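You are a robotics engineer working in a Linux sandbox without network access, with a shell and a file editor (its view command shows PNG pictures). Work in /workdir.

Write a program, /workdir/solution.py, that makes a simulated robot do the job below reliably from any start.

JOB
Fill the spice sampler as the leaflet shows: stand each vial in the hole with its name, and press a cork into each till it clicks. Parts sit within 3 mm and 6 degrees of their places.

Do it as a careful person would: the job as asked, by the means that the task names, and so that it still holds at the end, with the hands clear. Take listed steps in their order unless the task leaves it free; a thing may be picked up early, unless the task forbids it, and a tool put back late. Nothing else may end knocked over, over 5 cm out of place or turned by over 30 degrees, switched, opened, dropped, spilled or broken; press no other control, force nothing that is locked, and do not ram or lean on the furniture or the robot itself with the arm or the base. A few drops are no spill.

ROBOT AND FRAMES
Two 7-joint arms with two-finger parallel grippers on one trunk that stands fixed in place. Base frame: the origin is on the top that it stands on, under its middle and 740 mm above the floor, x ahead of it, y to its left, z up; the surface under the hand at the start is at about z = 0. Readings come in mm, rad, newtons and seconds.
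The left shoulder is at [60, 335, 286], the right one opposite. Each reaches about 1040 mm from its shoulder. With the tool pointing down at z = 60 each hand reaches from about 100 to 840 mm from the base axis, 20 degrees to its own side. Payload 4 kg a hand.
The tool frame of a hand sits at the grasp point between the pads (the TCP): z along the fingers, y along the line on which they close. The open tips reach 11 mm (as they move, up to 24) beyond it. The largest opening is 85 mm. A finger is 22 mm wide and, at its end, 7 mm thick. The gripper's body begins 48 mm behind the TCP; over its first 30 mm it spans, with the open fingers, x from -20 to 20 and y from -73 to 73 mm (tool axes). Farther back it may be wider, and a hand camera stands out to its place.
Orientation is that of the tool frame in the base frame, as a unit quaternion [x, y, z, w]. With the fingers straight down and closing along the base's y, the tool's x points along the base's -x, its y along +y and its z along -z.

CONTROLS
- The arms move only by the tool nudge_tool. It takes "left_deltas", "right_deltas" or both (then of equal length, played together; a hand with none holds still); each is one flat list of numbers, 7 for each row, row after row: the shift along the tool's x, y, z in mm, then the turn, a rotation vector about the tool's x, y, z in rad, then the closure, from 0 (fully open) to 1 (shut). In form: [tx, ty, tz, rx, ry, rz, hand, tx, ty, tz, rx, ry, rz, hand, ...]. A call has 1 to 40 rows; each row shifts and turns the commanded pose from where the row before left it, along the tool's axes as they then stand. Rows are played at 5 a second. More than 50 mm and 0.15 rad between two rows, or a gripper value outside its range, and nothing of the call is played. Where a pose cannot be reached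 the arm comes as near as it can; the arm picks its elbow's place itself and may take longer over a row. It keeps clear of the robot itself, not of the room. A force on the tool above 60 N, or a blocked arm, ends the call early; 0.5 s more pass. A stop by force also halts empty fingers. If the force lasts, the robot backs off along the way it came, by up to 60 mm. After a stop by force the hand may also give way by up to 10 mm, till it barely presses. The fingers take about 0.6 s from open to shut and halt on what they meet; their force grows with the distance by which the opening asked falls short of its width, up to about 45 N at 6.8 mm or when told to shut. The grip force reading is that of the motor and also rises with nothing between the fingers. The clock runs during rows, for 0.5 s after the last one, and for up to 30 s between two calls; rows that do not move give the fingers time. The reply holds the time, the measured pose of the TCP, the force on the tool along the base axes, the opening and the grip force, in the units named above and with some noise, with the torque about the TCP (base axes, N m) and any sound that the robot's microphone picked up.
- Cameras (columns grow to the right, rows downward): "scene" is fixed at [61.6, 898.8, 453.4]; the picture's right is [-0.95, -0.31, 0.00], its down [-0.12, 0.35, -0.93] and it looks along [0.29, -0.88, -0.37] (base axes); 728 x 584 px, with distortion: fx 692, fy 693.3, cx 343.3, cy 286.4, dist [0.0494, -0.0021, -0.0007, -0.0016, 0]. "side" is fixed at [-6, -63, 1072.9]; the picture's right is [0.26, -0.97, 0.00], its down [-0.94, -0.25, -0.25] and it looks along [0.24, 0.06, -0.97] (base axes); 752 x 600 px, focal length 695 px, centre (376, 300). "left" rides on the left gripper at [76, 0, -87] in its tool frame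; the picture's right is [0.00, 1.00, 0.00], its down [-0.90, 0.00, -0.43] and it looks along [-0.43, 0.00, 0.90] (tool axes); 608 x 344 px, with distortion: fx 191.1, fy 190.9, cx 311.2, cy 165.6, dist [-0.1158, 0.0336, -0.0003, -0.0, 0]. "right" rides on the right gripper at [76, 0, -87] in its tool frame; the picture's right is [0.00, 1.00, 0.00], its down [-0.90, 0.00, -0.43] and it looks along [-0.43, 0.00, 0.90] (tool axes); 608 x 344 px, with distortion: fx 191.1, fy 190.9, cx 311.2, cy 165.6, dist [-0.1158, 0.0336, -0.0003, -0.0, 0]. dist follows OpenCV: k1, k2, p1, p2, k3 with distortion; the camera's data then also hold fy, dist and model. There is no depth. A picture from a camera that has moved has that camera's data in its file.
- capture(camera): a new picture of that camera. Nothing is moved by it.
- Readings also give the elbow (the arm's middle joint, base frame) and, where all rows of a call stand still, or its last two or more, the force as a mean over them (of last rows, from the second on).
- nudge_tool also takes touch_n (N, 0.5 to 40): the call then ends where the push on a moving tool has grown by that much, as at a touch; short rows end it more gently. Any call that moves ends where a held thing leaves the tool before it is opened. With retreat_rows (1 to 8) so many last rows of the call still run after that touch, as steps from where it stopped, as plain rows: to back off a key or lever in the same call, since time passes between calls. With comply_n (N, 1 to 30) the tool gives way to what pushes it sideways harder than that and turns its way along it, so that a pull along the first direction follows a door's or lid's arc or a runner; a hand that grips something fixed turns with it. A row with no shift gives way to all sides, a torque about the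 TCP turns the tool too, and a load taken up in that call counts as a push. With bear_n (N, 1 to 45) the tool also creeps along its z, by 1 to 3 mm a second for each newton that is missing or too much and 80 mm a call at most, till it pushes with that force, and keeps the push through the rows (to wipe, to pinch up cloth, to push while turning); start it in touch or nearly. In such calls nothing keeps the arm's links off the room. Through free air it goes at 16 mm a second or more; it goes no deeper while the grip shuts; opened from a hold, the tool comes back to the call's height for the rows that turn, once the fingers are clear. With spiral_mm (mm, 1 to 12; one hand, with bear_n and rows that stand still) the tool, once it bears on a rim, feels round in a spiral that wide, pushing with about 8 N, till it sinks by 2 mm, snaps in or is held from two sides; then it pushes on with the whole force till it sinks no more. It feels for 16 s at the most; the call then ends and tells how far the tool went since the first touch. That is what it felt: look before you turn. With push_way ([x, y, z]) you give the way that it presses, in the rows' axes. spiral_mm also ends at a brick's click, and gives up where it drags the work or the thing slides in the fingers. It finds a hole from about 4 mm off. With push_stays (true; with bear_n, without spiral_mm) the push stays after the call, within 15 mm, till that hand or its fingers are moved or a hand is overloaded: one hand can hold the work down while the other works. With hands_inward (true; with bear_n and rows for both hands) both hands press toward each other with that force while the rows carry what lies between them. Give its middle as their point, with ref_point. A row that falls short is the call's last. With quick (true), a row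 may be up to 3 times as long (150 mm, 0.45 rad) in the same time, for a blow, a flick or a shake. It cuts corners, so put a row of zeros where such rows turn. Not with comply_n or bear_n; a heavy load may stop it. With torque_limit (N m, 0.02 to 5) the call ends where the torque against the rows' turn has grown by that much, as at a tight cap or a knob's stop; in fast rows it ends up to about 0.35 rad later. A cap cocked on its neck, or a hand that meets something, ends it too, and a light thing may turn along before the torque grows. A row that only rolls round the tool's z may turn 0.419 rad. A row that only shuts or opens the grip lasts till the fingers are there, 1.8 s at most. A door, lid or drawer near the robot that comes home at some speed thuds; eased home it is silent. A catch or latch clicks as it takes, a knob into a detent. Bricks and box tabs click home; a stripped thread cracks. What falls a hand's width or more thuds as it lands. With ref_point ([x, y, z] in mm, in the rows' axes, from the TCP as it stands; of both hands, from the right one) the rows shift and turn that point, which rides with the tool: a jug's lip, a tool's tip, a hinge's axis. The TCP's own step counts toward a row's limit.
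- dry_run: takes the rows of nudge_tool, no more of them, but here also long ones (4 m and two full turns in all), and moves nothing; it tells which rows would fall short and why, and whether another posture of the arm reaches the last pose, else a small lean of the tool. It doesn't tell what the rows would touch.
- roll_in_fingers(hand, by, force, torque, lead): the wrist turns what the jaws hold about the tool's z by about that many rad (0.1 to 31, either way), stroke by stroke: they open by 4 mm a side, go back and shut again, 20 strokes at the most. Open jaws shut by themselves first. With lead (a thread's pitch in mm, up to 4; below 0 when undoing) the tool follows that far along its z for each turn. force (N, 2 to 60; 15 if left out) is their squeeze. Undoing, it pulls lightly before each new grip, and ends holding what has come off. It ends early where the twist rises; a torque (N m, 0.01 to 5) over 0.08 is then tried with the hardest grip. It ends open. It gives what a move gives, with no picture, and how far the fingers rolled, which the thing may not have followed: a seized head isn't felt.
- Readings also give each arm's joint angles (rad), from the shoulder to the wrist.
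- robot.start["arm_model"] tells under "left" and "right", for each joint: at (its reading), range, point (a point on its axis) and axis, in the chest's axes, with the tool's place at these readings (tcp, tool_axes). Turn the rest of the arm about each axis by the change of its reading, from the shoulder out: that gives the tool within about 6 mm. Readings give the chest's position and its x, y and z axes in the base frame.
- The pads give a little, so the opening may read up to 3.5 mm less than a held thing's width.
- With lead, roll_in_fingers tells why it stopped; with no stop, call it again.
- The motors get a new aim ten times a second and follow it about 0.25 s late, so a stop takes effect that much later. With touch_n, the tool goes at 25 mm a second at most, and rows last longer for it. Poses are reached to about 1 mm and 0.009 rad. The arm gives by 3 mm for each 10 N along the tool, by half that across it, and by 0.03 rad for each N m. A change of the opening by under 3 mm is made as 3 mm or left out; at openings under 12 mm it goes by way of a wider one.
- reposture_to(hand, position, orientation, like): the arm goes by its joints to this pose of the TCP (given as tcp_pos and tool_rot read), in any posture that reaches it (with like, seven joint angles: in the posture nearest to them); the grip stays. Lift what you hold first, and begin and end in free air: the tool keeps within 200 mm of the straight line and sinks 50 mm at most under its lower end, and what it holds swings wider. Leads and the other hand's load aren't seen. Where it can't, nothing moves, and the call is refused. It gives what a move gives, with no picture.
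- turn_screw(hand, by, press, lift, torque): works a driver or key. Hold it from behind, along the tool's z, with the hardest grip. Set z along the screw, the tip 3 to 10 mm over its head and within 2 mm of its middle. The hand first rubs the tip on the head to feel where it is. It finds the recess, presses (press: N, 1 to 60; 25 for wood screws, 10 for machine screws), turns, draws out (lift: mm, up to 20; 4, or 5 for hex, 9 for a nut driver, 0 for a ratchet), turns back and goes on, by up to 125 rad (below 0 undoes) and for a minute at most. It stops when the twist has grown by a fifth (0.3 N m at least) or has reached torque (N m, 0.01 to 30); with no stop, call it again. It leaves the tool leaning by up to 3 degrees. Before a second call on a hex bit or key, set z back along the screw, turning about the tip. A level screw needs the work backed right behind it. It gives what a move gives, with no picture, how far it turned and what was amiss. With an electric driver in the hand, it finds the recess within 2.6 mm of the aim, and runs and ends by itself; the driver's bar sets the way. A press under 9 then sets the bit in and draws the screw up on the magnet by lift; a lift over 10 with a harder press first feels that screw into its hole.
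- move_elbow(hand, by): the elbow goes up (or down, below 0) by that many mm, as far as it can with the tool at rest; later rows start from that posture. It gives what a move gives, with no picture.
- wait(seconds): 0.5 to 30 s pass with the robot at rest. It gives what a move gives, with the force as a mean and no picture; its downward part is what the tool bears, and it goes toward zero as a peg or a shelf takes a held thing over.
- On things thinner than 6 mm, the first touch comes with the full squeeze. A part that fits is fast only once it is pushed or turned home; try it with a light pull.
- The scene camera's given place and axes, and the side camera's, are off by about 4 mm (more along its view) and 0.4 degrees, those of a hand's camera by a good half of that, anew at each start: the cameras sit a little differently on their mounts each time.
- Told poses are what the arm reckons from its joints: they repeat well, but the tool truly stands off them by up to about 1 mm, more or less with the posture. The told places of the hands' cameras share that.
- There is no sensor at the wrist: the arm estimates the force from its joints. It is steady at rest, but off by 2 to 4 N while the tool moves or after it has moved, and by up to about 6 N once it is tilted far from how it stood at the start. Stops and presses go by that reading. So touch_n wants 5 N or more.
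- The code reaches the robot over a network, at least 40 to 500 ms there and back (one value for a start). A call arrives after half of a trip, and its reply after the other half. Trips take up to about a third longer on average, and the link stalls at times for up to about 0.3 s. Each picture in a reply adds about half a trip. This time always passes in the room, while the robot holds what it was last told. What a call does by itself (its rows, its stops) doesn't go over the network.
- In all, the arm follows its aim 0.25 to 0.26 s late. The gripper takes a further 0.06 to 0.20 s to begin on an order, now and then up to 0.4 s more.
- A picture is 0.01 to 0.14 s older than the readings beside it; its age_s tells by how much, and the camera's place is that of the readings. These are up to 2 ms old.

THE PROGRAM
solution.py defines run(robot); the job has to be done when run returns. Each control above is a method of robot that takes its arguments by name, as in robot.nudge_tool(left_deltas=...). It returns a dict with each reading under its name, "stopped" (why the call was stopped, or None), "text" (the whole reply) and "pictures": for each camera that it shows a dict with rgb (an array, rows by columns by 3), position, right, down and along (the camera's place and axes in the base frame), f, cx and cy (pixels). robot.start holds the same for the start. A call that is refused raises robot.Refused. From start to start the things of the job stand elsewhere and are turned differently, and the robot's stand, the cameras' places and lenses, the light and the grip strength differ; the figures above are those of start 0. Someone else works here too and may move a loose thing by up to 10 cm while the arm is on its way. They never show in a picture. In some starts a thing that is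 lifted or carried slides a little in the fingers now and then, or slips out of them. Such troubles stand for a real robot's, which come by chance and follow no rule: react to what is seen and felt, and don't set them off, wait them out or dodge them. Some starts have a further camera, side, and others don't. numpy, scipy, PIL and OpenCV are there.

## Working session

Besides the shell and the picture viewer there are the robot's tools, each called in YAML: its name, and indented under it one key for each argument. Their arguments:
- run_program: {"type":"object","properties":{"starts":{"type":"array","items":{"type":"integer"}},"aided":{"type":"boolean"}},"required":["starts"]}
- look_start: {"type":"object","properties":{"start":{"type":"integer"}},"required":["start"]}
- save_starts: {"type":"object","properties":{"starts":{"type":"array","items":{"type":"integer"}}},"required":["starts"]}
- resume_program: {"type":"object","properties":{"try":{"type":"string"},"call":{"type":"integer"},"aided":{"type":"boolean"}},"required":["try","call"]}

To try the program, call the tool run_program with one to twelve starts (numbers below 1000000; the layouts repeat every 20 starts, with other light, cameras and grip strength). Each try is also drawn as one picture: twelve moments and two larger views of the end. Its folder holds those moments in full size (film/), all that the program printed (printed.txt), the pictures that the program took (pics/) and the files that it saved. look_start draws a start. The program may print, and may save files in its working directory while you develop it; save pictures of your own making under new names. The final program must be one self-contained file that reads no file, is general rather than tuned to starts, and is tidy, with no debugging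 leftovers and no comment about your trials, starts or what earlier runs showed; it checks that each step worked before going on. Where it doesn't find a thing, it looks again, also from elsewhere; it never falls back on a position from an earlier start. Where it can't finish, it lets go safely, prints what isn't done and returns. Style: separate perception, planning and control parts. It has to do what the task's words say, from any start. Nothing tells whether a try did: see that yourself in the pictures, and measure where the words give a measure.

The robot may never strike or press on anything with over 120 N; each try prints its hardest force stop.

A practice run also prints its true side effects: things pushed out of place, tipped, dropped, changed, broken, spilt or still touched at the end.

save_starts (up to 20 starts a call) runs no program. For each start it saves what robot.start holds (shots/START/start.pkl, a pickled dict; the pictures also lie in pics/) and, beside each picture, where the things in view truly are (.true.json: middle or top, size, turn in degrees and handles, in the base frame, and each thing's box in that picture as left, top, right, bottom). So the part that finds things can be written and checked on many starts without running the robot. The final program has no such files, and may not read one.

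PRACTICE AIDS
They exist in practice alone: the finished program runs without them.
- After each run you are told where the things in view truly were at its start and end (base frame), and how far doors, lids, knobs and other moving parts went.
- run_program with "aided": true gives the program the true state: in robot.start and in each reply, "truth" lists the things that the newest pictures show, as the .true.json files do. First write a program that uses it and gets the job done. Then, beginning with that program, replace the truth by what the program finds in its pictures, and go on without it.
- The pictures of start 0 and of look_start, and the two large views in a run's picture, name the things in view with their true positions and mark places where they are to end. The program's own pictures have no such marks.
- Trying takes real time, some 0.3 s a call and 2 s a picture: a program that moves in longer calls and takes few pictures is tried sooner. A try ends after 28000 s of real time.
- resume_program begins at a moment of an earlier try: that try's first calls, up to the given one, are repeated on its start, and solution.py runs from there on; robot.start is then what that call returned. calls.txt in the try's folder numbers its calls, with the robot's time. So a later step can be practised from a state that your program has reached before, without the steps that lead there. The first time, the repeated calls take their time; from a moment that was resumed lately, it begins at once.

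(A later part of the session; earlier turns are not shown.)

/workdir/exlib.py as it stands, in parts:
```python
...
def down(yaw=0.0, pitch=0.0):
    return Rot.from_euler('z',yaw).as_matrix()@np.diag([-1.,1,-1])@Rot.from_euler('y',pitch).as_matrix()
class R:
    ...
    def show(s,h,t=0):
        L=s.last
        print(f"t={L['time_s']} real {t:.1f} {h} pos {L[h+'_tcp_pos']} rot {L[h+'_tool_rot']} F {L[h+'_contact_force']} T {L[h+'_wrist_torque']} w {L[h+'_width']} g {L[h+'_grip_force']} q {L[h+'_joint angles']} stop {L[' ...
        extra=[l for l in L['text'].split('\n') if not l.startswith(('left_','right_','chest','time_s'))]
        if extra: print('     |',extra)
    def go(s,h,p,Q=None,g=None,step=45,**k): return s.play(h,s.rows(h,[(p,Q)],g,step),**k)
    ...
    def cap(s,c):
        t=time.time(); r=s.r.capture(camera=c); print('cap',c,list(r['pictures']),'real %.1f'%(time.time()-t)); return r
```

View /workdir/v/a.png

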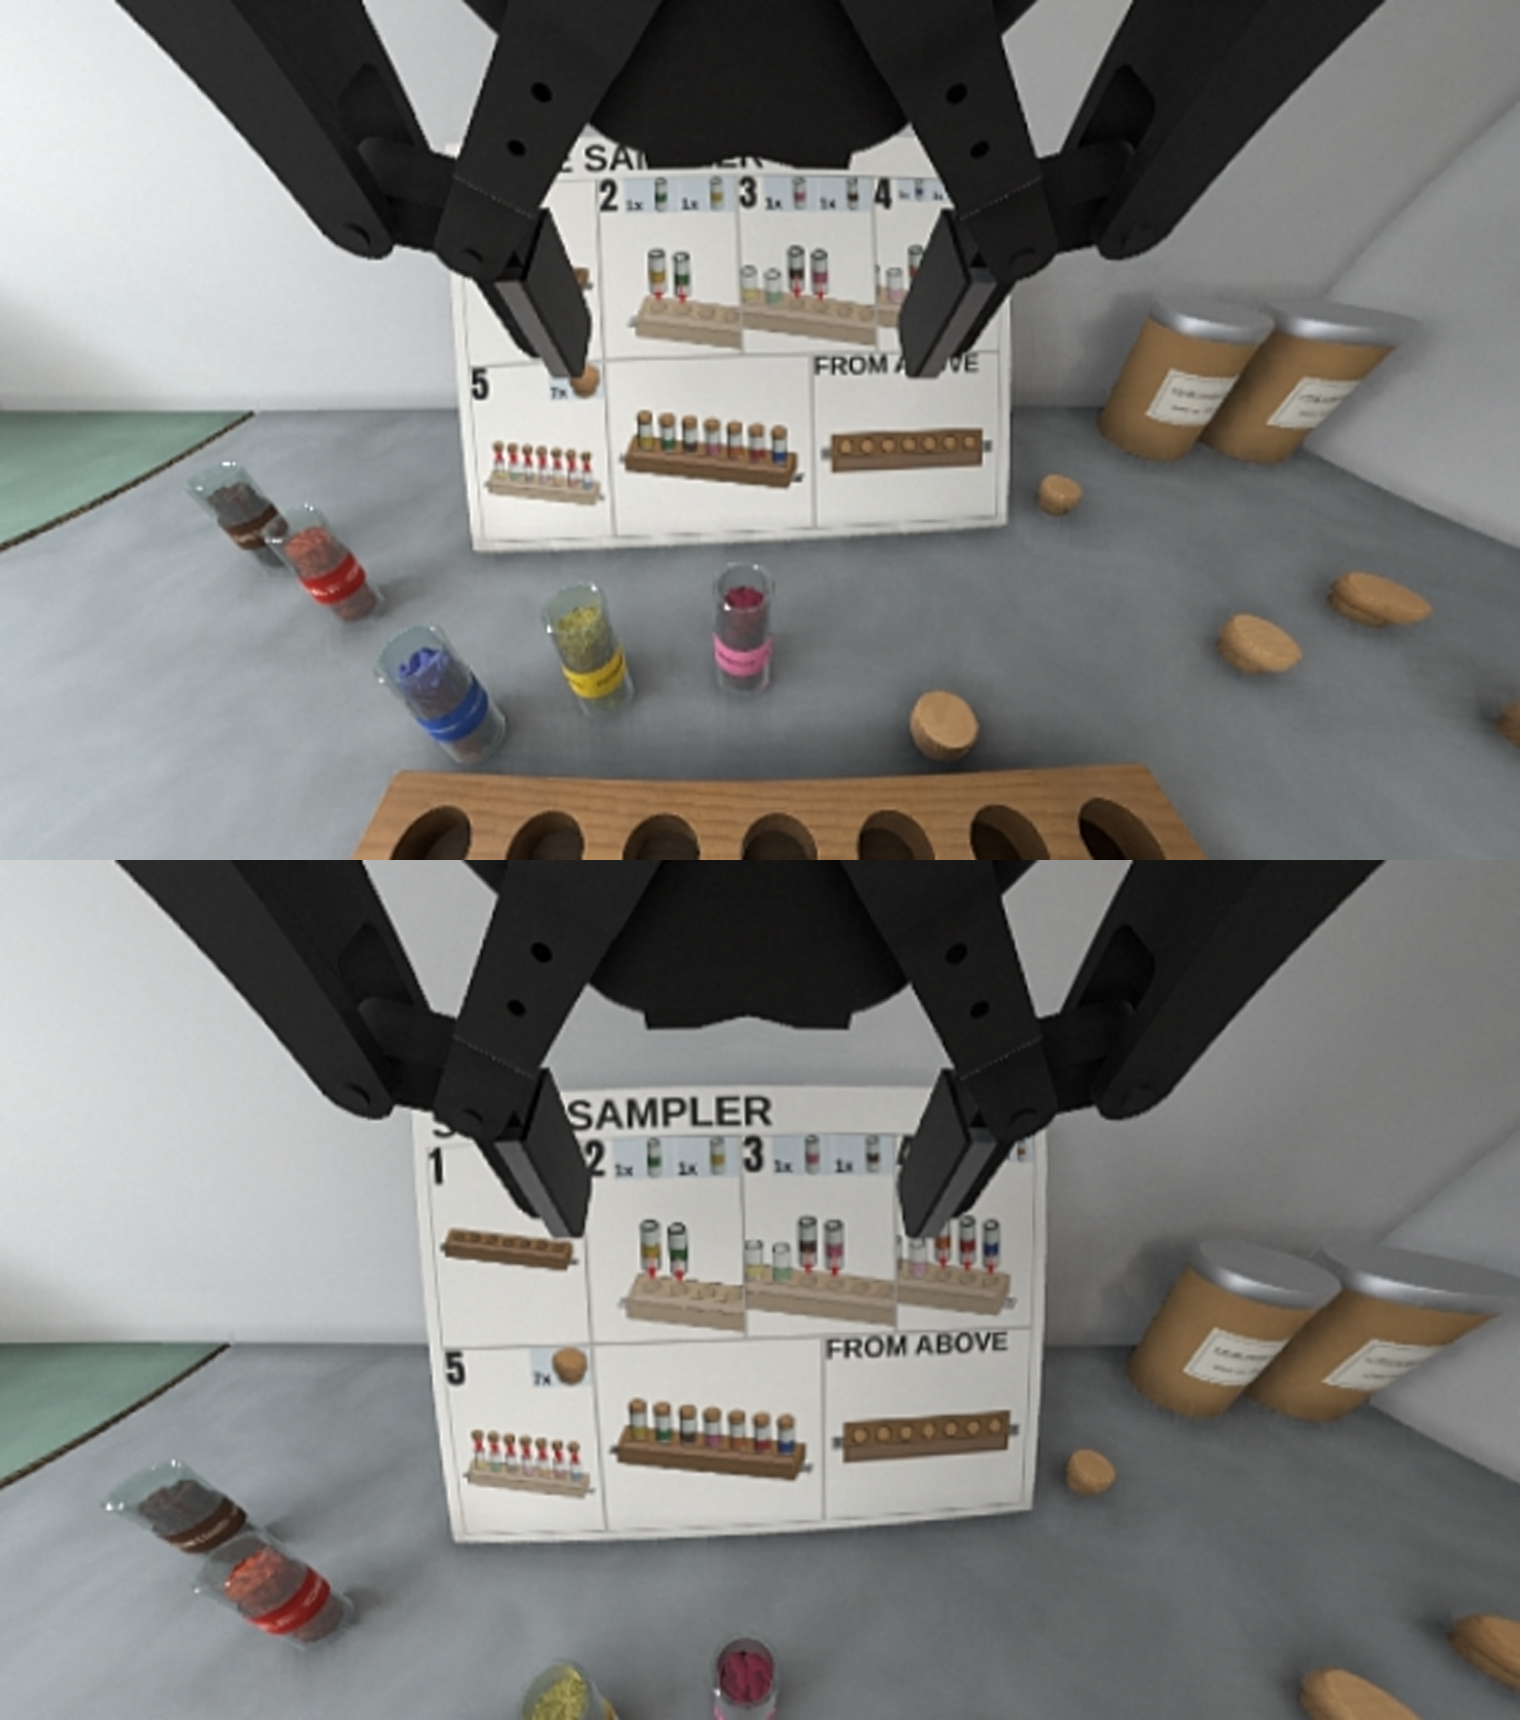

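View /workdir/v/b.png

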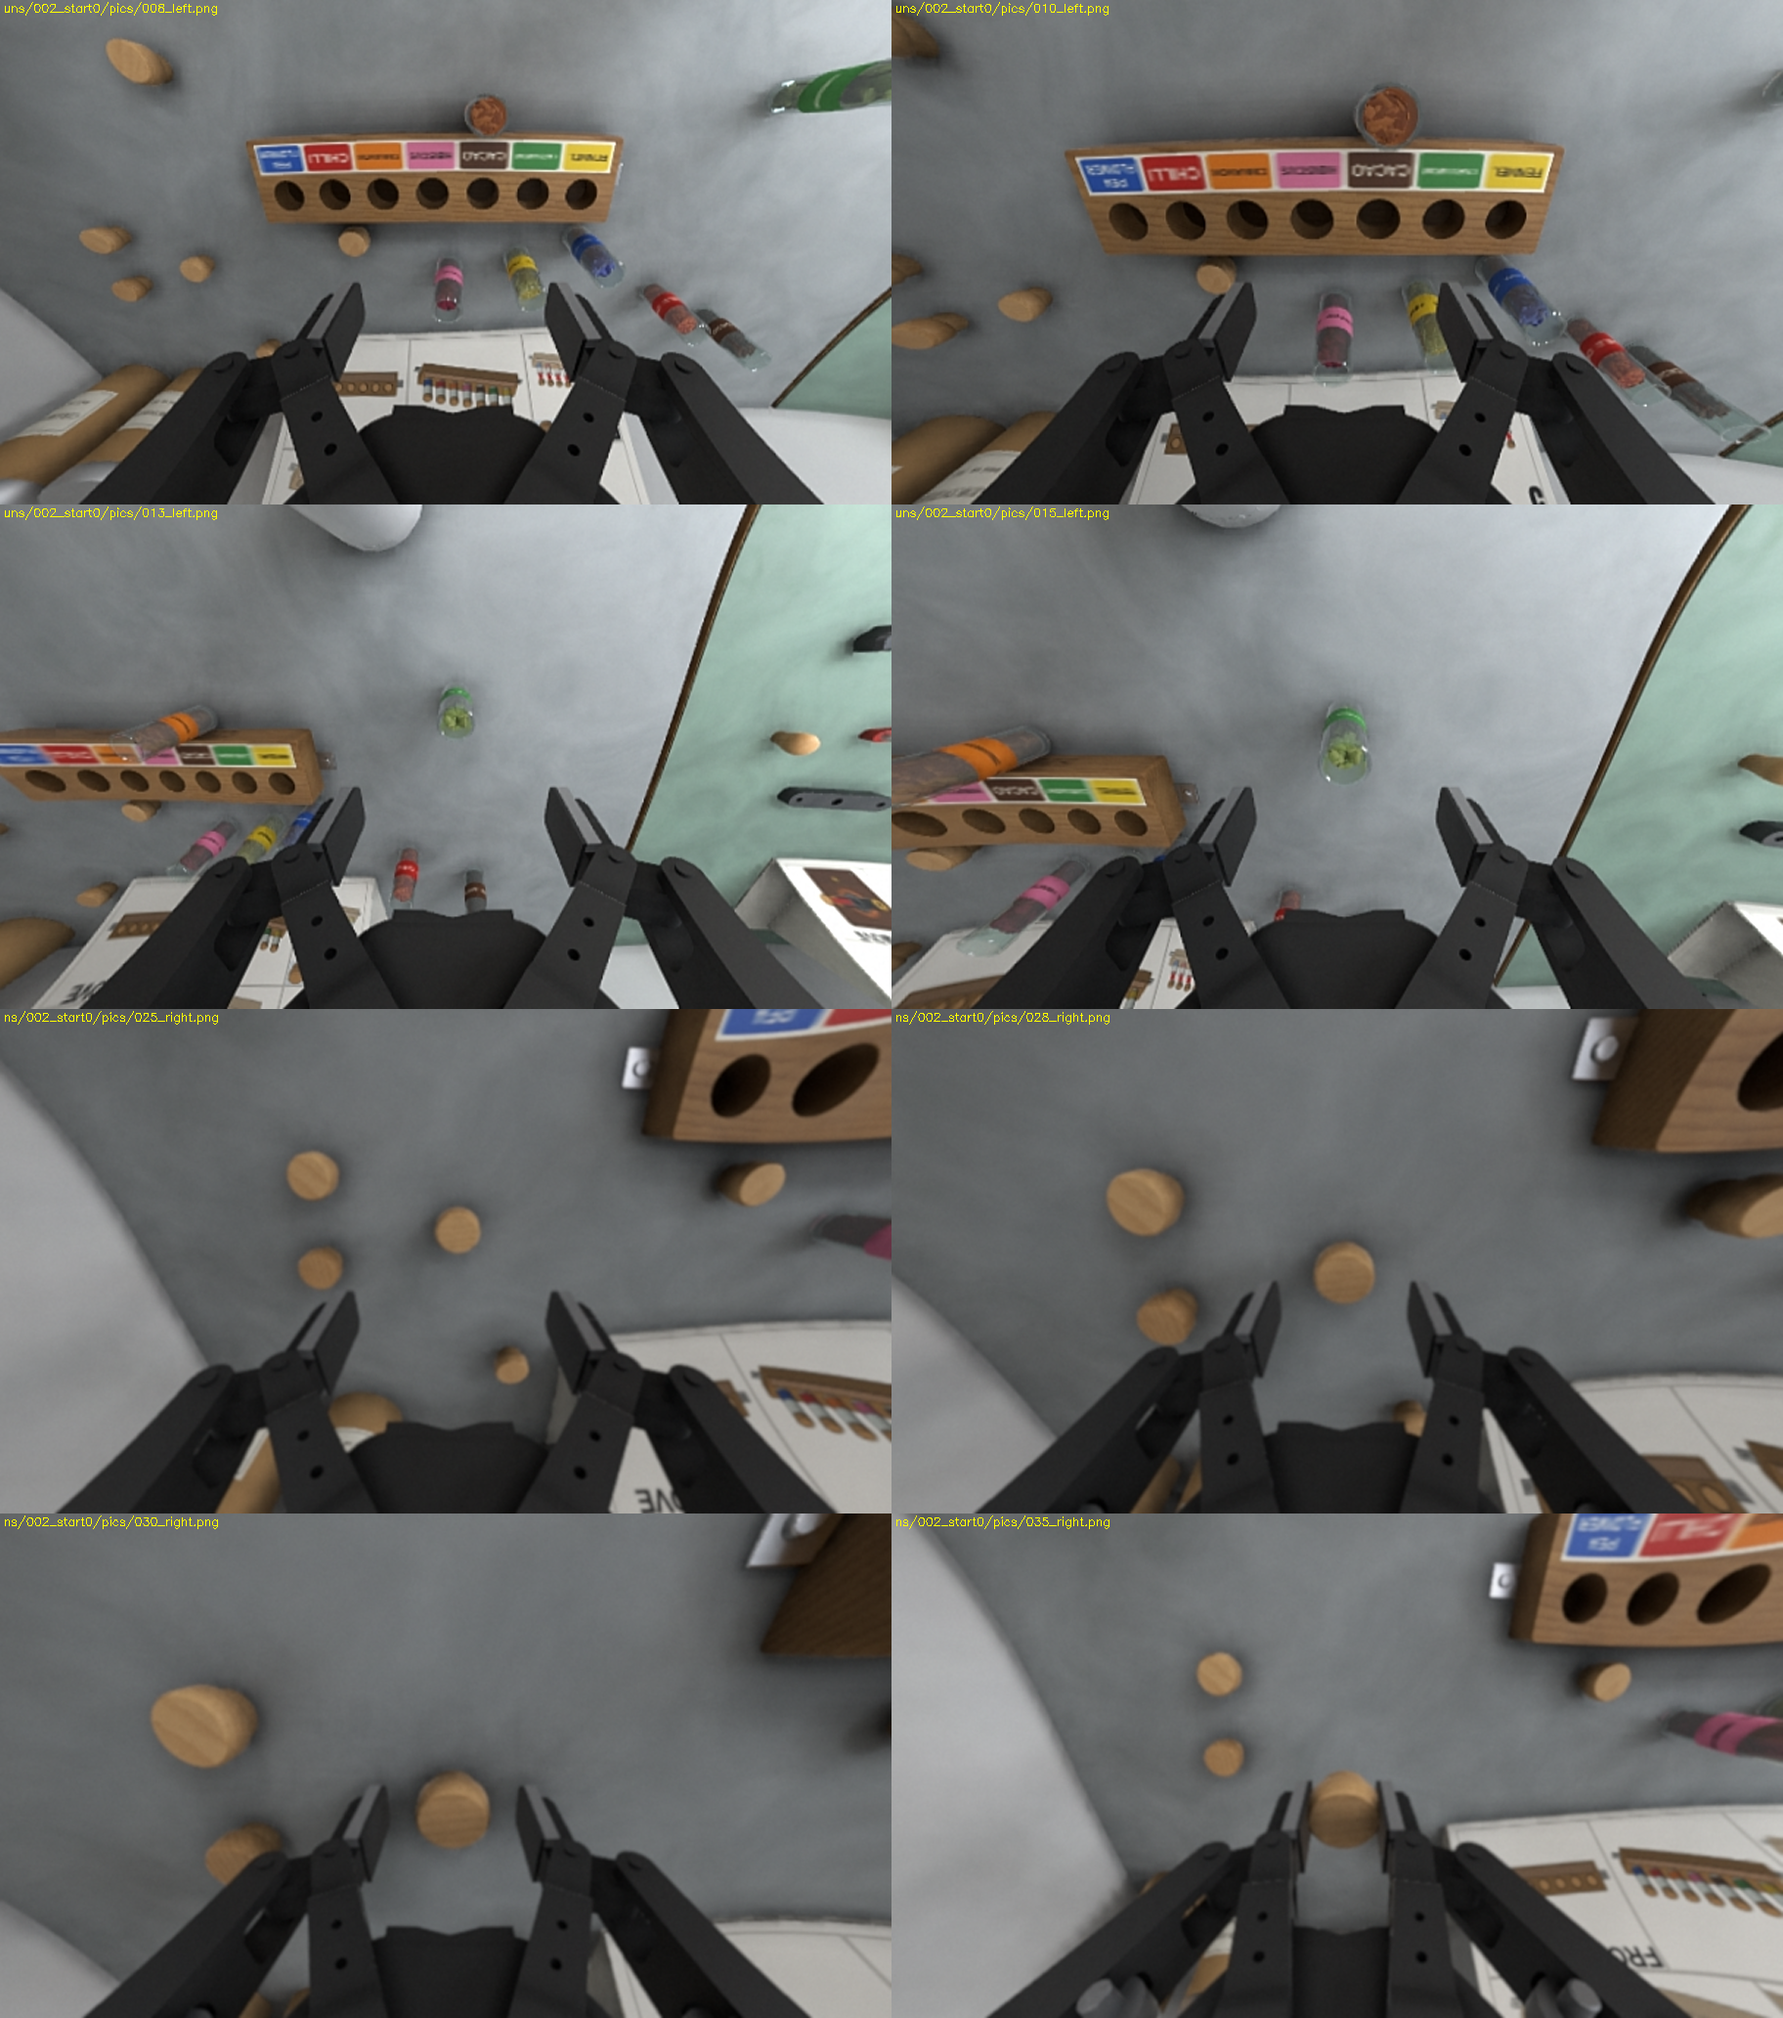

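```bash
cd /workdir; cat > cam.py <<'E'
import numpy as np, json, cv2
class Cam:
    def __init__(s,d,rgb=None):
        s.p=np.array(d['position'],float); s.R=np.array([d['right'],d['down'],d['along']],float)
        s.f=d['f']; s.fy=d.get('fy',d['f']); s.cx=d['cx']; s.cy=d['cy']; s.k=np.array(d.get('dist',[0]*5),float)
        s.rgb=d.get('rgb',rgb)
    def proj(s,X):
        c=(np.asarray(X,float)-s.p)@s.R.T; x=c[...,0]/c[...,2]; y=c[...,1]/c[...,2]
        k1,k2,p1,p2,k3=s.k; r=x*x+y*y; d=1+r*(k1+r*(k2+r*k3))
        return np.stack([s.cx+s.f*(x*d+2*p1*x*y+p2*(r+2*x*x)), s.cy+s.fy*(y*d+p1*(r+2*y*y)+2*p2*x*y)],-1)
    def ray(s,uv):
        uv=np.asarray(uv,float); K=np.array([[s.f,0,s.cx],[0,s.fy,s.cy],[0,0,1]])
        n=cv2.undistortPointsIter(uv.reshape(-1,1,2),K,s.k,None,None,(3,50,1e-9)).reshape(uv.shape)
        return np.concatenate([n,np.ones(n.shape[:-1]+(1,))],-1)@s.R
    def at(s,uv,z):
        r=s.ray(uv); return s.p+r*((z-s.p[2])/r[...,2])[...,None]
    def warp(s,X):
        uv=s.proj(X).astype(np.float32); return cv2.remap(s.rgb,uv[...,0],uv[...,1],cv2.INTER_CUBIC)
    def ortho(s,c,z,hx,hy,res):
        x,y=np.meshgrid(c[0]+np.arange(hx,-hx,-res),c[1]+np.arange(hy,-hy,-res),indexing='ij')
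        return s.warp(np.stack([x,y,np.full_like(x,z)],-1))
def load(f):
    return Cam(json.load(open(f+'.json')),cv2.imread(f+'.png')[...,::-1].copy())
def save(f,rgb): cv2.imwrite(f,rgb[...,::-1])
E
python3 - <<'E'
from cam import *
P='runs/002_start0/pics/'
cs=[load(P+f) for f in('000_left','008_left','010_left','000_right')]
for z in (34,38,40,42,44,46):
  print('z',z)
  for c in cs:
    o=c.ortho((335,85),z,70.,220.,0.5); g=o[...,0].astype(np.float32)
    m=(g<0.62*np.median(g[80:130,150:700])).astype(np.uint8)
    n,l,st,ce=cv2.connectedComponentsWithStats(m)
    pts=np.array([[335+70-ce[i][1]*.5,85+220-ce[i][0]*.5,np.sqrt(st[i,4]/np.pi)] for i in range(1,n) if 2000<st[i,4]<5000 and abs(st[i,2]-st[i,3])<10 and ce[i][1]<150])
    pts=pts[np.argsort(pts[:,1])]
    print(len(pts),pts.mean(0).round(2),(np.linalg.norm(pts[-1,:2]-pts[0,:2])/(len(pts)-1)).round(2))
o=[c.ortho((335,85),40,70.,220.,0.25) for c in cs[1:3]]
for im in o:
    for k in range(0,im.shape[1],40): im[:8 if k%200 else 20,k]=255
    for k in range(0,im.shape[0],40): im[k,:8 if k%200 else 20]=255
save('v/a.png',np.vstack(o))
E
```

```text
z 34
7 [335.88  61.07  29.63] 46.77
7 [333.    59.53  29.53] 46.27
7 [332.43  60.32  29.16] 45.62
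7 [332.06  56.66  29.59] 47.79
z 38
7 [336.07  62.19  29.31] 46.27
7 [331.89  59.93  28.95] 45.53
7 [330.91  60.87  28.44] 44.61
7 [332.27  54.21  29.28] 47.28
z 40
7 [336.15  62.74  29.14] 46.01
7 [331.32  60.13  28.71] 45.17
7 [330.18  61.15  28.12] 44.11
7 [332.38  52.98  29.13] 47.02
z 42
7 [336.25  63.3   28.99] 45.76
7 [330.76  60.31  28.47] 44.8Traceback (most recent call last):
  File "<stdin>", line 11, in <module>
IndexError: too many indices for array: array is 1-dimensional, but 2 were indexed
```

View /workdir/v/a.png

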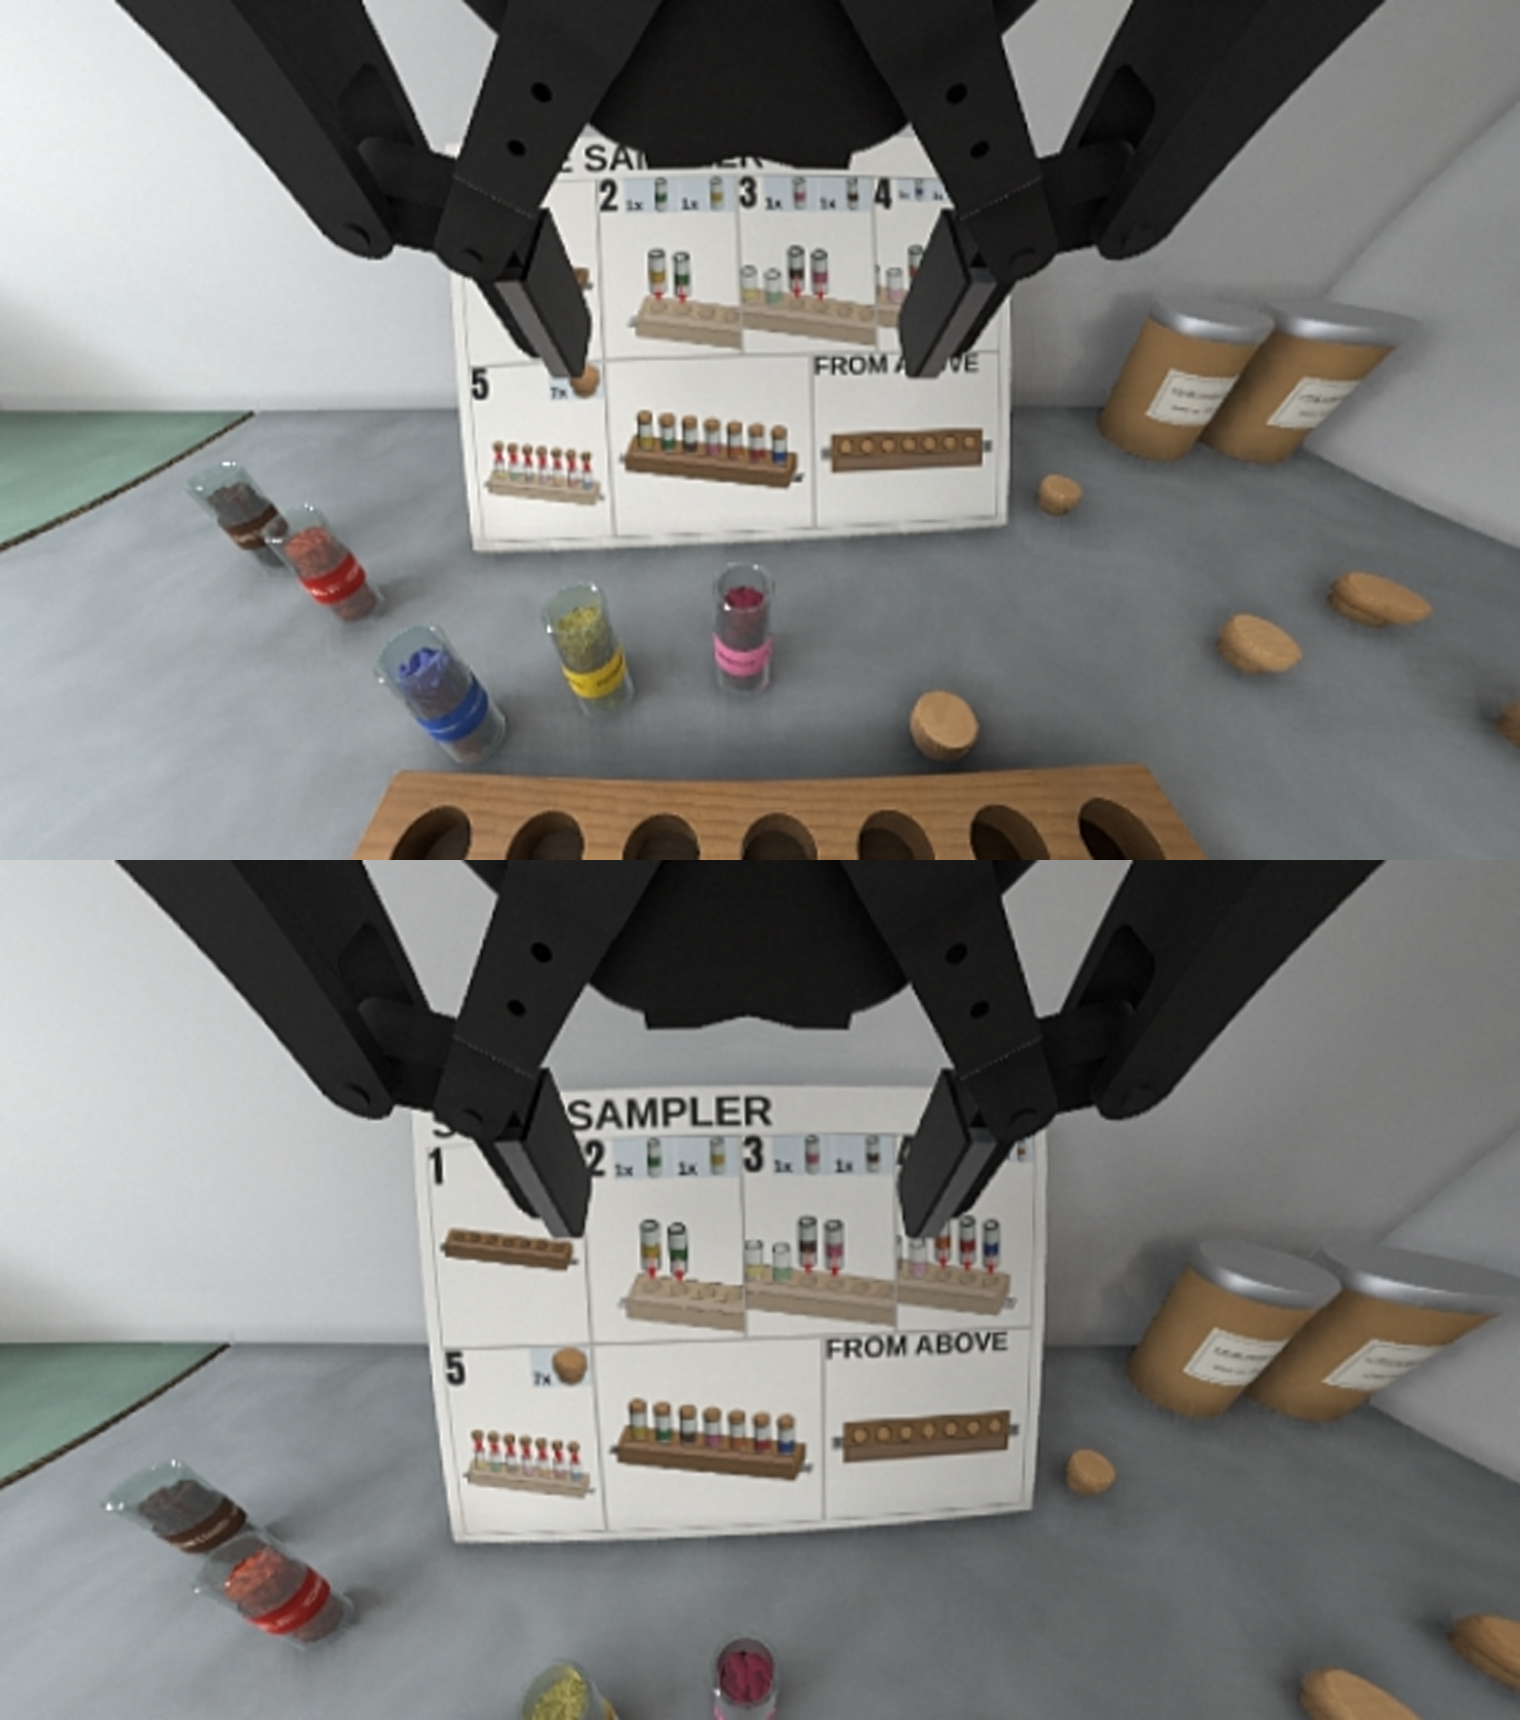

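```bash
cd /workdir; sed -i 's/extra=\[l for l in L\[.text.\].split(.\\n.) if not l.startswith((/&"left joints","right joints",/' exlib.py; cat exlib.py > solution.py; cat >> solution.py <<'E'
def run(robot):
    r=R(robot)
    r.go('right',[400,-330,320],down(0))
    for yaw,p in [(0,(345,60,130)),(0,(330,60,230)),(-1.57,(335,0,140)),(-1.57,(335,100,200)),(-3.14,(300,60,140)),(-1.57,(335,60,200)),(0,(345,60,200)),(1.2,(335,60,140))]:
        r.go('left',p,down(yaw)); r.cap('left')
    r.go('left',[335,60,200],down(0),g=1)
    for p in [(332,83),(150,0)]:
        r.go('left',[*p,200],down(0))
        r.go('left',[*p,70],down(0))
        r.go('left',[*p,15],down(0),step=2,touch_n=6)
        r.last=robot.wait(seconds=0.5); r.show('left')
        r.go('left',[*p,200],down(0))
    r.go('left',[400,340,250],down(0),g=0)
    r.go('left',[400,340,130],down(0,-0.7)); r.cap('left')
    r.go('left',[420,340,110],down(0,-1.0)); r.cap('left')
    r.go('left',[400,340,250],down(0))
    r.go('left',[400,400,300],down(0))
    for yaw,p in [(0,(345,60,130)),(0,(330,60,230)),(1.57,(335,100,140)),(1.57,(335,0,200)),(3.14,(300,60,140)),(1.57,(335,60,200)),(0,(345,60,200)),(-1.2,(335,60,140))]:
        r.go('right',(p[0],p[1],220),down(yaw))
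        r.go('right',p,down(yaw)); r.cap('right')
    r.go('right',[420,-248,200],down(0))
    r.go('right',[420,-248,55],down(0,-0.7)); r.cap('right')
    r.go('right',[420,-248,200],down(0))
    print(robot.dry_run(left_deltas=[158,-100,230,0,0,0,0])['text'])
    x=robot.dry_run(left_deltas=[0,0,20,0,0,0,0]); print(x)
    x=robot.dry_run(left_deltas=[0,0,20,0,0,0,0, 0,-600,0,0,0,0,0]); print(x)
E
```

```text
(no output)
```

run_program:
  starts: [0]

```text
start 0: the program ran to its end; ended at 100 s after 66 calls; force stops 0; side effects: none; picture: runs/003_start0/film.png
truly, at the start (base frame, mm): fennel vial middle [419.0, 153.0, 44.0], turned -19.0 degrees; cardamom vial middle [242.0, 404.0, 44.0], turned 4.0 degrees; cacao vial middle [515.0, 432.0, 44.0], turned -49.0 degrees; hibiscus vial middle [432.0, 74.0, 44.0], turned 126.0 degrees; cinnamon vial middle [265.0, 106.0, 44.0], turned -144.0 degrees; chilli vial middle [471.0, 340.0, 44.0], turned 154.0 degrees; pea flower vial middle [394.0, 221.0, 44.0], turned -98.0 degrees; vial cork middle [432.0, -248.0, 13.0], turned -80.0 degrees; vial cork middle [575.0, -196.0, 13.0], turned -153.0 degrees; vial cork middle [214.0, -205.0, 13.0], turned 141.0 degrees; vial cork middle [465.0, -358.0, 13.0], turned -173.0 degrees; vial cork middle [393.0, -31.0, 13.0], turned 167.0 degrees; vial cork middle [391.0, -348.0, 13.0], turned 58.0 degrees; vial cork middle [212.0, -369.0, 13.0], turned 49.0 degrees; leaflet middle [635.0, 75.0, 133.0], turned -86.0 degrees; lemongrass canister middle [682.0, -360.0, 72.0], turned -95.0 degrees
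truly, at the end (base frame, mm): fennel vial middle [419.0, 153.0, 44.0], turned -19.0 degrees; cardamom vial middle [242.0, 404.0, 44.0], turned 4.0 degrees; cacao vial middle [515.0, 432.0, 44.0], turned -49.0 degrees; hibiscus vial middle [432.0, 74.0, 44.0], turned 126.0 degrees; cinnamon vial middle [265.0, 106.0, 44.0], turned -144.0 degrees; chilli vial middle [471.0, 340.0, 44.0], turned 154.0 degrees; pea flower vial middle [394.0, 221.0, 44.0], turned -98.0 degrees; vial cork middle [432.0, -248.0, 13.0], turned -80.0 degrees; vial cork middle [575.0, -196.0, 13.0], turned -153.0 degrees; vial cork middle [214.0, -205.0, 13.0], turned 141.0 degrees; vial cork middle [465.0, -358.0, 13.0], turned -173.0 degrees; vial cork middle [393.0, -31.0, 13.0], turned 167.0 degrees; vial cork middle [391.0, -348.0, 13.0], turned 58.0 degrees; vial cork middle [212.0, -369.0, 13.0], turned 49.0 degrees; lemongrass canister middle [682.0, -360.0, 72.0], turned -95.0 degrees; chamomile canister middle [677.0, -470.0, 72.0], turned -78.0 degrees
s [336.8, 60.8, 139.8] rot [0.564, 0.826, 0.0, -0.001] F [1.1, -0.5, -1.1] T [0.12, 0.12, -0.01] w 85.1 g 0.2 q [0.307, 0.937, -1.223, 1.62, 0.916, 1.26, 0.237] stop None pics []
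cap right ['right'] real 0.8
t=93.9 real 2.2 right pos [401.2, -172.3, 187.3] rot [0.114, 0.993, 0.0, 0.002] F [0.2, 0.0, -1.4] T [-0.08, -0.21, -0.09] w 85.1 g 0.0 q [-0.422, 0.997, -1.674, 1.894, 0.998, 1.48, 1.436] stop stopped in row 9 (right hand): the arm was blocked (upper arm on something outside); the commanded pose is now the measured one pics []
     | ['the right upper arm leant on something, up to 41 N', 'stops so far: 1', 'stopped in row 9 (right hand): the arm was blocked (upper arm on something outside); the commanded pose is now the measured one']
t=97.0 real 2.0 right pos [417.3, -230.8, 85.5] rot [0.025, 0.964, -0.002, 0.267] F [0.8, 2.5, -1.7] T [-0.14, -0.19, -0.11] w 85.1 g 0.1 q [-0.361, 1.159, -1.503, 2.534, 1.82, 1.522, 0.873] stop None pics []
     | ['right hand out of reach, approached as far as the arm can: row 5 (row 5: joint 4 at its end (1 is at the shoulder); short by 10.0 mm and 0.052 rad)', 'stops so far: 1']
cap right ['right'] real 0.9
t=98.7 real 0.9 right pos [416.8, -231.5, 99.7] rot [0.021, 0.972, -0.005, 0.235] F [0.1, 1.9, -0.2] T [-0.03, -0.12, -0.28] w 85.1 g 0.2 q [-0.433, 1.084, -1.546, 2.463, 1.7, 1.414, 1.014] stop stopped in row 2 (right hand): the arm was blocked; the commanded pose is now the measured one pics []
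     | ['the right upper arm leant on something, up to 24 N', 'stops so far: 2', 'stopped in row 2 (right hand): the arm was blocked; the commanded pose is now the measured one']
left hand would fall short: row 1 (row 1: joint 4 at its end (1 is at the shoulder); short by 35.0 mm and 0.0 rad; no clear posture reaches the last pose from here; it does with the tool turned by [-0.192, 0.192, 0.0] rad about the base axes)
{'stopped': None, 'text': 'every row is in reach', 'every row is in reach': '', 'pictures': {}}
{'stopped': None, 'text': 'left hand would fall short: row 2 (row 2: the arm would meet the other arm; short by 36.0 mm and 0.0 rad; no clear posture reaches the last pose from here; it does with the tool turned by [-0.192, 0.192, 0.0] rad about the base axes)', 'left hand would fall short': 'row 2 (row 2: the arm would meet the other arm; short by 36.0 mm and 0.0 rad; no clear posture reaches the last pose from here; it does with the tool turned by [-0.192, 0.192, 0.0] rad about the base axes)', 'pictures': {}}
```

```bash
cd /workdir; grep -v '^cap' runs/003_start0/printed.txt | sed -E 's/real [0-9.]+ //; s/ T \[[^]]*\]//; s/ pics \[\]//; s/ stop None//' | cut -c1-230 | head -58
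```

```text
t=2.2 right pos [400.8, -330.0, 320.0] rot [0.0, 1.0, 0.001, -0.001] F [-0.2, 0.7, -0.8] w 85.1 g 0.0 q [-0.607, 0.129, -0.682, 1.71, 0.082, 1.332, 3.053]
t=4.2 left pos [345.3, 59.6, 129.8] rot [-0.001, 1.0, 0.002, -0.001] F [0.4, 1.6, 0.7] w 85.1 g 0.0 q [0.361, 0.503, -0.548, 1.93, 0.356, 0.808, 2.035]
t=6.1 left pos [329.8, 61.0, 230.5] rot [-0.001, 1.0, -0.002, 0.002] F [0.6, 2.6, 1.9] w 85.1 g 0.0 q [0.281, 0.321, -0.649, 1.812, 0.22, 1.077, 2.131]
t=9.9 left pos [334.6, -0.5, 139.7] rot [0.708, 0.706, 0.001, -0.001] F [0.9, 0.2, 1.2] w 85.1 g 0.0 q [0.175, 0.833, -1.197, 1.787, 0.853, 1.154, 3.06]
t=11.8 left pos [335.4, 100.7, 199.5] rot [0.708, 0.706, 0.0, 0.002] F [1.4, 1.5, -0.1] w 85.1 g 0.0 q [-0.216, 0.86, -1.616, 1.923, 0.885, 1.374, 3.063]
t=14.0 left pos [321.1, 86.9, 179.3] rot [0.862, 0.507, -0.001, 0.0] F [1.9, -0.3, 1.0] w 85.1 g 0.2 q [0.072, 1.459, -2.154, 1.965, 1.21, 2.049, 3.06]
     | ['left hand out of reach, approached as far as the arm can: row 5 (row 5: joint 6, 7 at its end (1 is at the shoulder); short by 6.0 mm and 0.122 rad)']
t=16.2 left pos [335.2, 59.9, 200.5] rot [0.707, 0.707, -0.001, 0.001] F [1.9, 1.2, 0.6] w 85.1 g 0.0 q [0.009, 1.23, -1.93, 1.841, 1.136, 1.803, 2.749]
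t=19.9 left pos [345.3, 60.4, 200.2] rot [-0.001, 1.0, 0.0, 0.001] F [-0.3, 1.2, 1.0] w 85.1 g 0.1 q [-0.075, 0.983, -1.658, 1.819, 0.981, 1.506, 1.391]
t=22.9 left pos [334.3, 59.5, 140.0] rot [-0.565, 0.825, 0.001, -0.001] F [-1.1, 0.6, 0.2] w 85.1 g 0.0 q [-0.024, 0.848, -1.339, 1.93, 0.915, 1.168, 0.262]
t=26.2 left pos [335.5, 60.3, 200.9] rot [0.004, 1.0, 0.001, 0.002] F [1.5, 1.4, 0.8] w 0.0 g 32.7 q [-0.068, 0.976, -1.67, 1.838, 0.974, 1.504, 1.37]
t=27.2 left pos [331.4, 83.2, 199.8] rot [-0.002, 1.0, 0.0, 0.001] F [-0.5, 0.6, 0.5] w 0.0 g 32.8 q [-0.136, 0.977, -1.71, 1.897, 0.969, 1.501, 1.356]
t=28.6 left pos [331.1, 83.1, 69.1] rot [0.002, 1.0, -0.001, -0.004] F [-0.9, 1.2, 0.4] w 0.0 g 32.5 q [-0.07, 1.169, -1.471, 2.063, 1.244, 1.297, 1.22]
t=31.3 left pos [331.6, 82.7, 57.7] rot [-0.001, 1.0, 0.0, -0.002] F [0.6, 1.4, 2.2] w 0.0 g 32.8 q [-0.059, 1.18, -1.442, 2.073, 1.274, 1.278, 1.197] stop stopped in row 9 (left hand): the force on the tool changed by as much as 
     | ["stopped in row 9 (left hand): the force on the tool changed by as much as was asked; the commanded pose now lies on the row's line, as far along as the tool got"]
t=32.6 left pos [331.5, 82.7, 57.7] rot [-0.001, 1.0, 0.0, -0.002] F [0.8, 1.3, 2.0] w 0.0 g 32.7 q [-0.059, 1.18, -1.442, 2.073, 1.274, 1.278, 1.197]
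t=34.2 left pos [332.0, 83.6, 200.9] rot [0.0, 1.0, -0.002, 0.002] F [0.7, 1.5, 1.2] w 0.0 g 32.8 q [-0.143, 0.965, -1.703, 1.899, 0.962, 1.489, 1.368]
t=36.2 left pos [149.7, -0.4, 200.0] rot [-0.001, 1.0, 0.003, 0.0] F [0.5, 1.7, -0.7] w 0.0 g 32.7 q [0.365, 0.805, -1.597, 1.962, 0.834, 1.326, 0.899]
t=37.7 left pos [149.5, 0.6, 69.2] rot [0.003, 1.0, -0.002, 0.001] F [0.0, 1.0, 1.2] w 0.0 g 33.1 q [0.503, 0.977, -1.311, 2.154, 1.162, 1.063, 0.679]
t=43.9 left pos [150.0, 0.7, 23.9] rot [0.0, 1.0, 0.001, 0.0] F [-0.3, 1.0, 0.6] w 0.0 g 32.9 q [0.557, 1.051, -1.192, 2.178, 1.297, 0.995, 0.592] stop stopped in row 27 (left hand): the force on the tool changed by as much as was
     | ["stopped in row 27 (left hand): the force on the tool changed by as much as was asked; the commanded pose now lies on the row's line, as far along as the tool got"]
t=45.2 left pos [150.1, 0.5, 23.9] rot [0.001, 1.0, 0.001, 0.0] F [-0.2, 0.8, 0.0] w 0.0 g 31.7 q [0.557, 1.051, -1.192, 2.178, 1.297, 0.993, 0.592]
t=46.9 left pos [149.7, -0.0, 199.8] rot [-0.003, 1.0, -0.001, -0.001] F [-1.1, 1.0, -1.0] w 0.0 g 32.3 q [0.354, 0.792, -1.593, 1.97, 0.829, 1.307, 0.904]
t=49.8 left pos [400.3, 339.5, 250.2] rot [-0.001, 1.0, 0.0, -0.001] F [-0.3, -0.3, -0.5] w 84.8 g 0.0 q [-0.812, 1.185, -2.1, 1.873, 1.011, 1.913, 1.874]
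t=51.6 left pos [400.8, 339.1, 161.6] rot [0.001, 0.966, 0.001, 0.259] F [0.7, 0.4, 1.9] w 84.8 g 0.1 q [-0.953, 1.159, -1.997, 2.532, 1.52, 1.508, 1.461]
     | ['left hand out of reach, approached as far as the arm can: row 5 (row 5: joint 4 at its end (1 is at the shoulder); short by 11.0 mm and 0.07 rad)']
t=53.4 left pos [401.9, 339.7, 160.8] rot [0.001, 0.966, 0.001, 0.258] F [0.9, 0.6, 1.5] w 84.8 g 0.0 q [-1.049, 0.99, -1.861, 2.527, 1.553, 1.251, 1.496]
     | ['left hand out of reach, approached as far as the arm can: row 1 (row 1: joint 4 at its end (1 is at the shoulder); short by 13.0 mm and 0.105 rad)']
t=55.6 left pos [399.6, 340.3, 250.0] rot [0.001, 1.0, -0.001, 0.0] F [-0.7, 0.4, 0.3] w 84.8 g 0.0 q [-0.948, 0.956, -1.883, 1.874, 0.894, 1.639, 2.094]
t=56.8 left pos [399.4, 400.2, 300.5] rot [0.001, 1.0, -0.001, 0.001] F [0.8, -0.2, -0.4] w 84.8 g 0.1 q [-1.11, 0.909, -1.943, 1.738, 0.843, 1.749, 2.318]
t=60.3 right pos [344.4, 59.6, 220.4] rot [0.0, 1.0, 0.0, -0.001] F [1.0, 0.4, -0.5] w 85.1 g 0.1 q [0.49, 0.597, -0.742, 1.489, 0.415, 1.218, 1.852]
t=61.7 right pos [345.1, 59.6, 130.0] rot [0.0, 1.0, -0.001, -0.001] F [0.2, 1.1, 0.0] w 85.1 g 0.0 q [0.522, 0.707, -0.679, 1.623, 0.506, 0.997, 1.775]
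t=64.3 right pos [329.2, 60.7, 219.1] rot [0.0, 1.0, 0.0, 0.003] F [-0.9, 0.4, -0.8] w 85.1 g 0.0 q [0.506, 0.581, -0.75, 1.524, 0.417, 1.199, 1.815]
t=65.3 right pos [330.4, 59.7, 229.7] rot [0.0, 1.0, 0.0, -0.001] F [0.0, 0.3, -0.5] w 85.1 g 0.1 q [0.497, 0.572, -0.757, 1.499, 0.405, 1.23, 1.833]
t=69.8 right pos [334.1, 99.5, 221.4] rot [0.708, -0.706, -0.001, 0.001] F [0.5, -0.1, -0.5] w 85.1 g 0.1 q [0.4, 0.897, -1.3, 1.377, 0.855, 1.485, 3.065]
t=71.2 right pos [335.6, 100.2, 139.3] rot [0.708, -0.706, 0.003, -0.001] F [-0.6, -0.9, 0.0] w 85.1 g 0.1 q [0.407, 0.988, -1.218, 1.503, 0.948, 1.319, 2.993]
t=73.2 right pos [334.5, 0.3, 220.4] rot [-0.705, 0.71, 0.003, 0.004] F [-0.4, 0.1, -0.7] w 85.1 g 0.1 q [0.091, 0.897, -1.536, 1.672, 0.904, 1.471, 2.986]
t=74.2 right pos [335.4, -0.7, 199.9] rot [0.708, -0.706, 0.0, 0.004] F [0.1, -0.4, 0.6] w 85.1 g 0.0 q [0.105, 0.925, -1.504, 1.693, 0.927, 1.449, 2.981]
t=76.4 right pos [324.9, 15.3, 204.5] rot [0.84, -0.543, 0.002, 0.001] F [0.3, 0.1, -0.3] w 85.1 g 0.0 q [0.293, 1.395, -2.079, 1.676, 1.316, 2.051, 3.058]
     | ['right hand out of reach, approached as far as the arm can: row 4 (row 4: joint 6, 7 at its end (1 is at the shoulder); short by 4.0 mm and 0.105 rad)']
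t=77.4 right pos [323.8, 15.6, 204.6] rot [0.841, -0.54, 0.001, 0.001] F [0.5, 0.1, -0.6] w 85.1 g 0.0 q [0.295, 1.395, -2.079, 1.677, 1.314, 2.049, 3.063]
     | ['right hand out of reach, approached as far as the arm can: row 1 (row 1: joint 6, 7 at its end (1 is at the shoulder); short by 8.0 mm and 0.122 rad)']
t=79.5 right pos [335.5, 60.2, 220.2] rot [-0.705, 0.709, -0.002, -0.002] F [0.6, 0.3, -0.5] w 85.1 g 0.0 q [0.3, 1.171, -1.775, 1.494, 1.175, 1.794, 2.826]
t=80.5 right pos [334.3, 60.3, 199.5] rot [0.709, -0.705, -0.003, 0.0] F [0.1, -0.6, -0.1] w 85.1 g 0.0 q [0.288, 1.199, -1.761, 1.541, 1.197, 1.752, 2.817]
t=84.1 right pos [345.1, 59.5, 219.9] rot [0.005, 1.0, -0.001, 0.004] F [-0.4, -0.7, -2.2] w 85.1 g 0.0 q [0.267, 0.995, -1.527, 1.484, 1.0, 1.587, 1.391]
t=85.1 right pos [344.6, 59.9, 200.4] rot [-0.002, 1.0, 0.002, -0.002] F [1.3, 0.7, 0.0] w 85.1 g 0.1 q [0.26, 1.031, -1.529, 1.517, 1.028, 1.559, 1.382]
t=88.2 right pos [335.1, 59.9, 220.1] rot [0.564, 0.826, -0.001, 0.002] F [-0.5, 0.5, -1.3] w 85.1 g 0.1 q [0.297, 0.836, -1.299, 1.497, 0.81, 1.424, 0.312]
t=90.2 right pos [336.8, 60.8, 139.8] rot [0.564, 0.826, 0.0, -0.001] F [1.1, -0.5, -1.1] w 85.1 g 0.2 q [0.307, 0.937, -1.223, 1.62, 0.916, 1.26, 0.237]
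t=93.9 right pos [401.2, -172.3, 187.3] rot [0.114, 0.993, 0.0, 0.002] F [0.2, 0.0, -1.4] w 85.1 g 0.0 q [-0.422, 0.997, -1.674, 1.894, 0.998, 1.48, 1.436] stop stopped in row 9 (right hand): the arm was blocked (upper arm on some
     | ['the right upper arm leant on something, up to 41 N', 'stops so far: 1', 'stopped in row 9 (right hand): the arm was blocked (upper arm on something outside); the commanded pose is now the measured one']
t=97.0 right pos [417.3, -230.8, 85.5] rot [0.025, 0.964, -0.002, 0.267] F [0.8, 2.5, -1.7] w 85.1 g 0.1 q [-0.361, 1.159, -1.503, 2.534, 1.82, 1.522, 0.873]
     | ['right hand out of reach, approached as far as the arm can: row 5 (row 5: joint 4 at its end (1 is at the shoulder); short by 10.0 mm and 0.052 rad)', 'stops so far: 1']
t=98.7 right pos [416.8, -231.5, 99.7] rot [0.021, 0.972, -0.005, 0.235] F [0.1, 1.9, -0.2] w 85.1 g 0.2 q [-0.433, 1.084, -1.546, 2.463, 1.7, 1.414, 1.014] stop stopped in row 2 (right hand): the arm was blocked; the commanded po
     | ['the right upper arm leant on something, up to 24 N', 'stops so far: 2', 'stopped in row 2 (right hand): the arm was blocked; the commanded pose is now the measured one']
left hand would fall short: row 1 (row 1: joint 4 at its end (1 is at the shoulder); short by 35.0 mm and 0.0 rad; no clear posture reaches the last pose from here; it does with the tool turned by [-0.192, 0.192, 0.0] rad about th
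{'stopped': None, 'text': 'every row is in reach', 'every row is in reach': '', 'pictures': {}}
{'stopped': None, 'text': 'left hand would fall short: row 2 (row 2: the arm would meet the other arm; short by 36.0 mm and 0.0 rad; no clear posture reaches the last pose from here; it does with the tool turned by [-0.192, 0.192,
```

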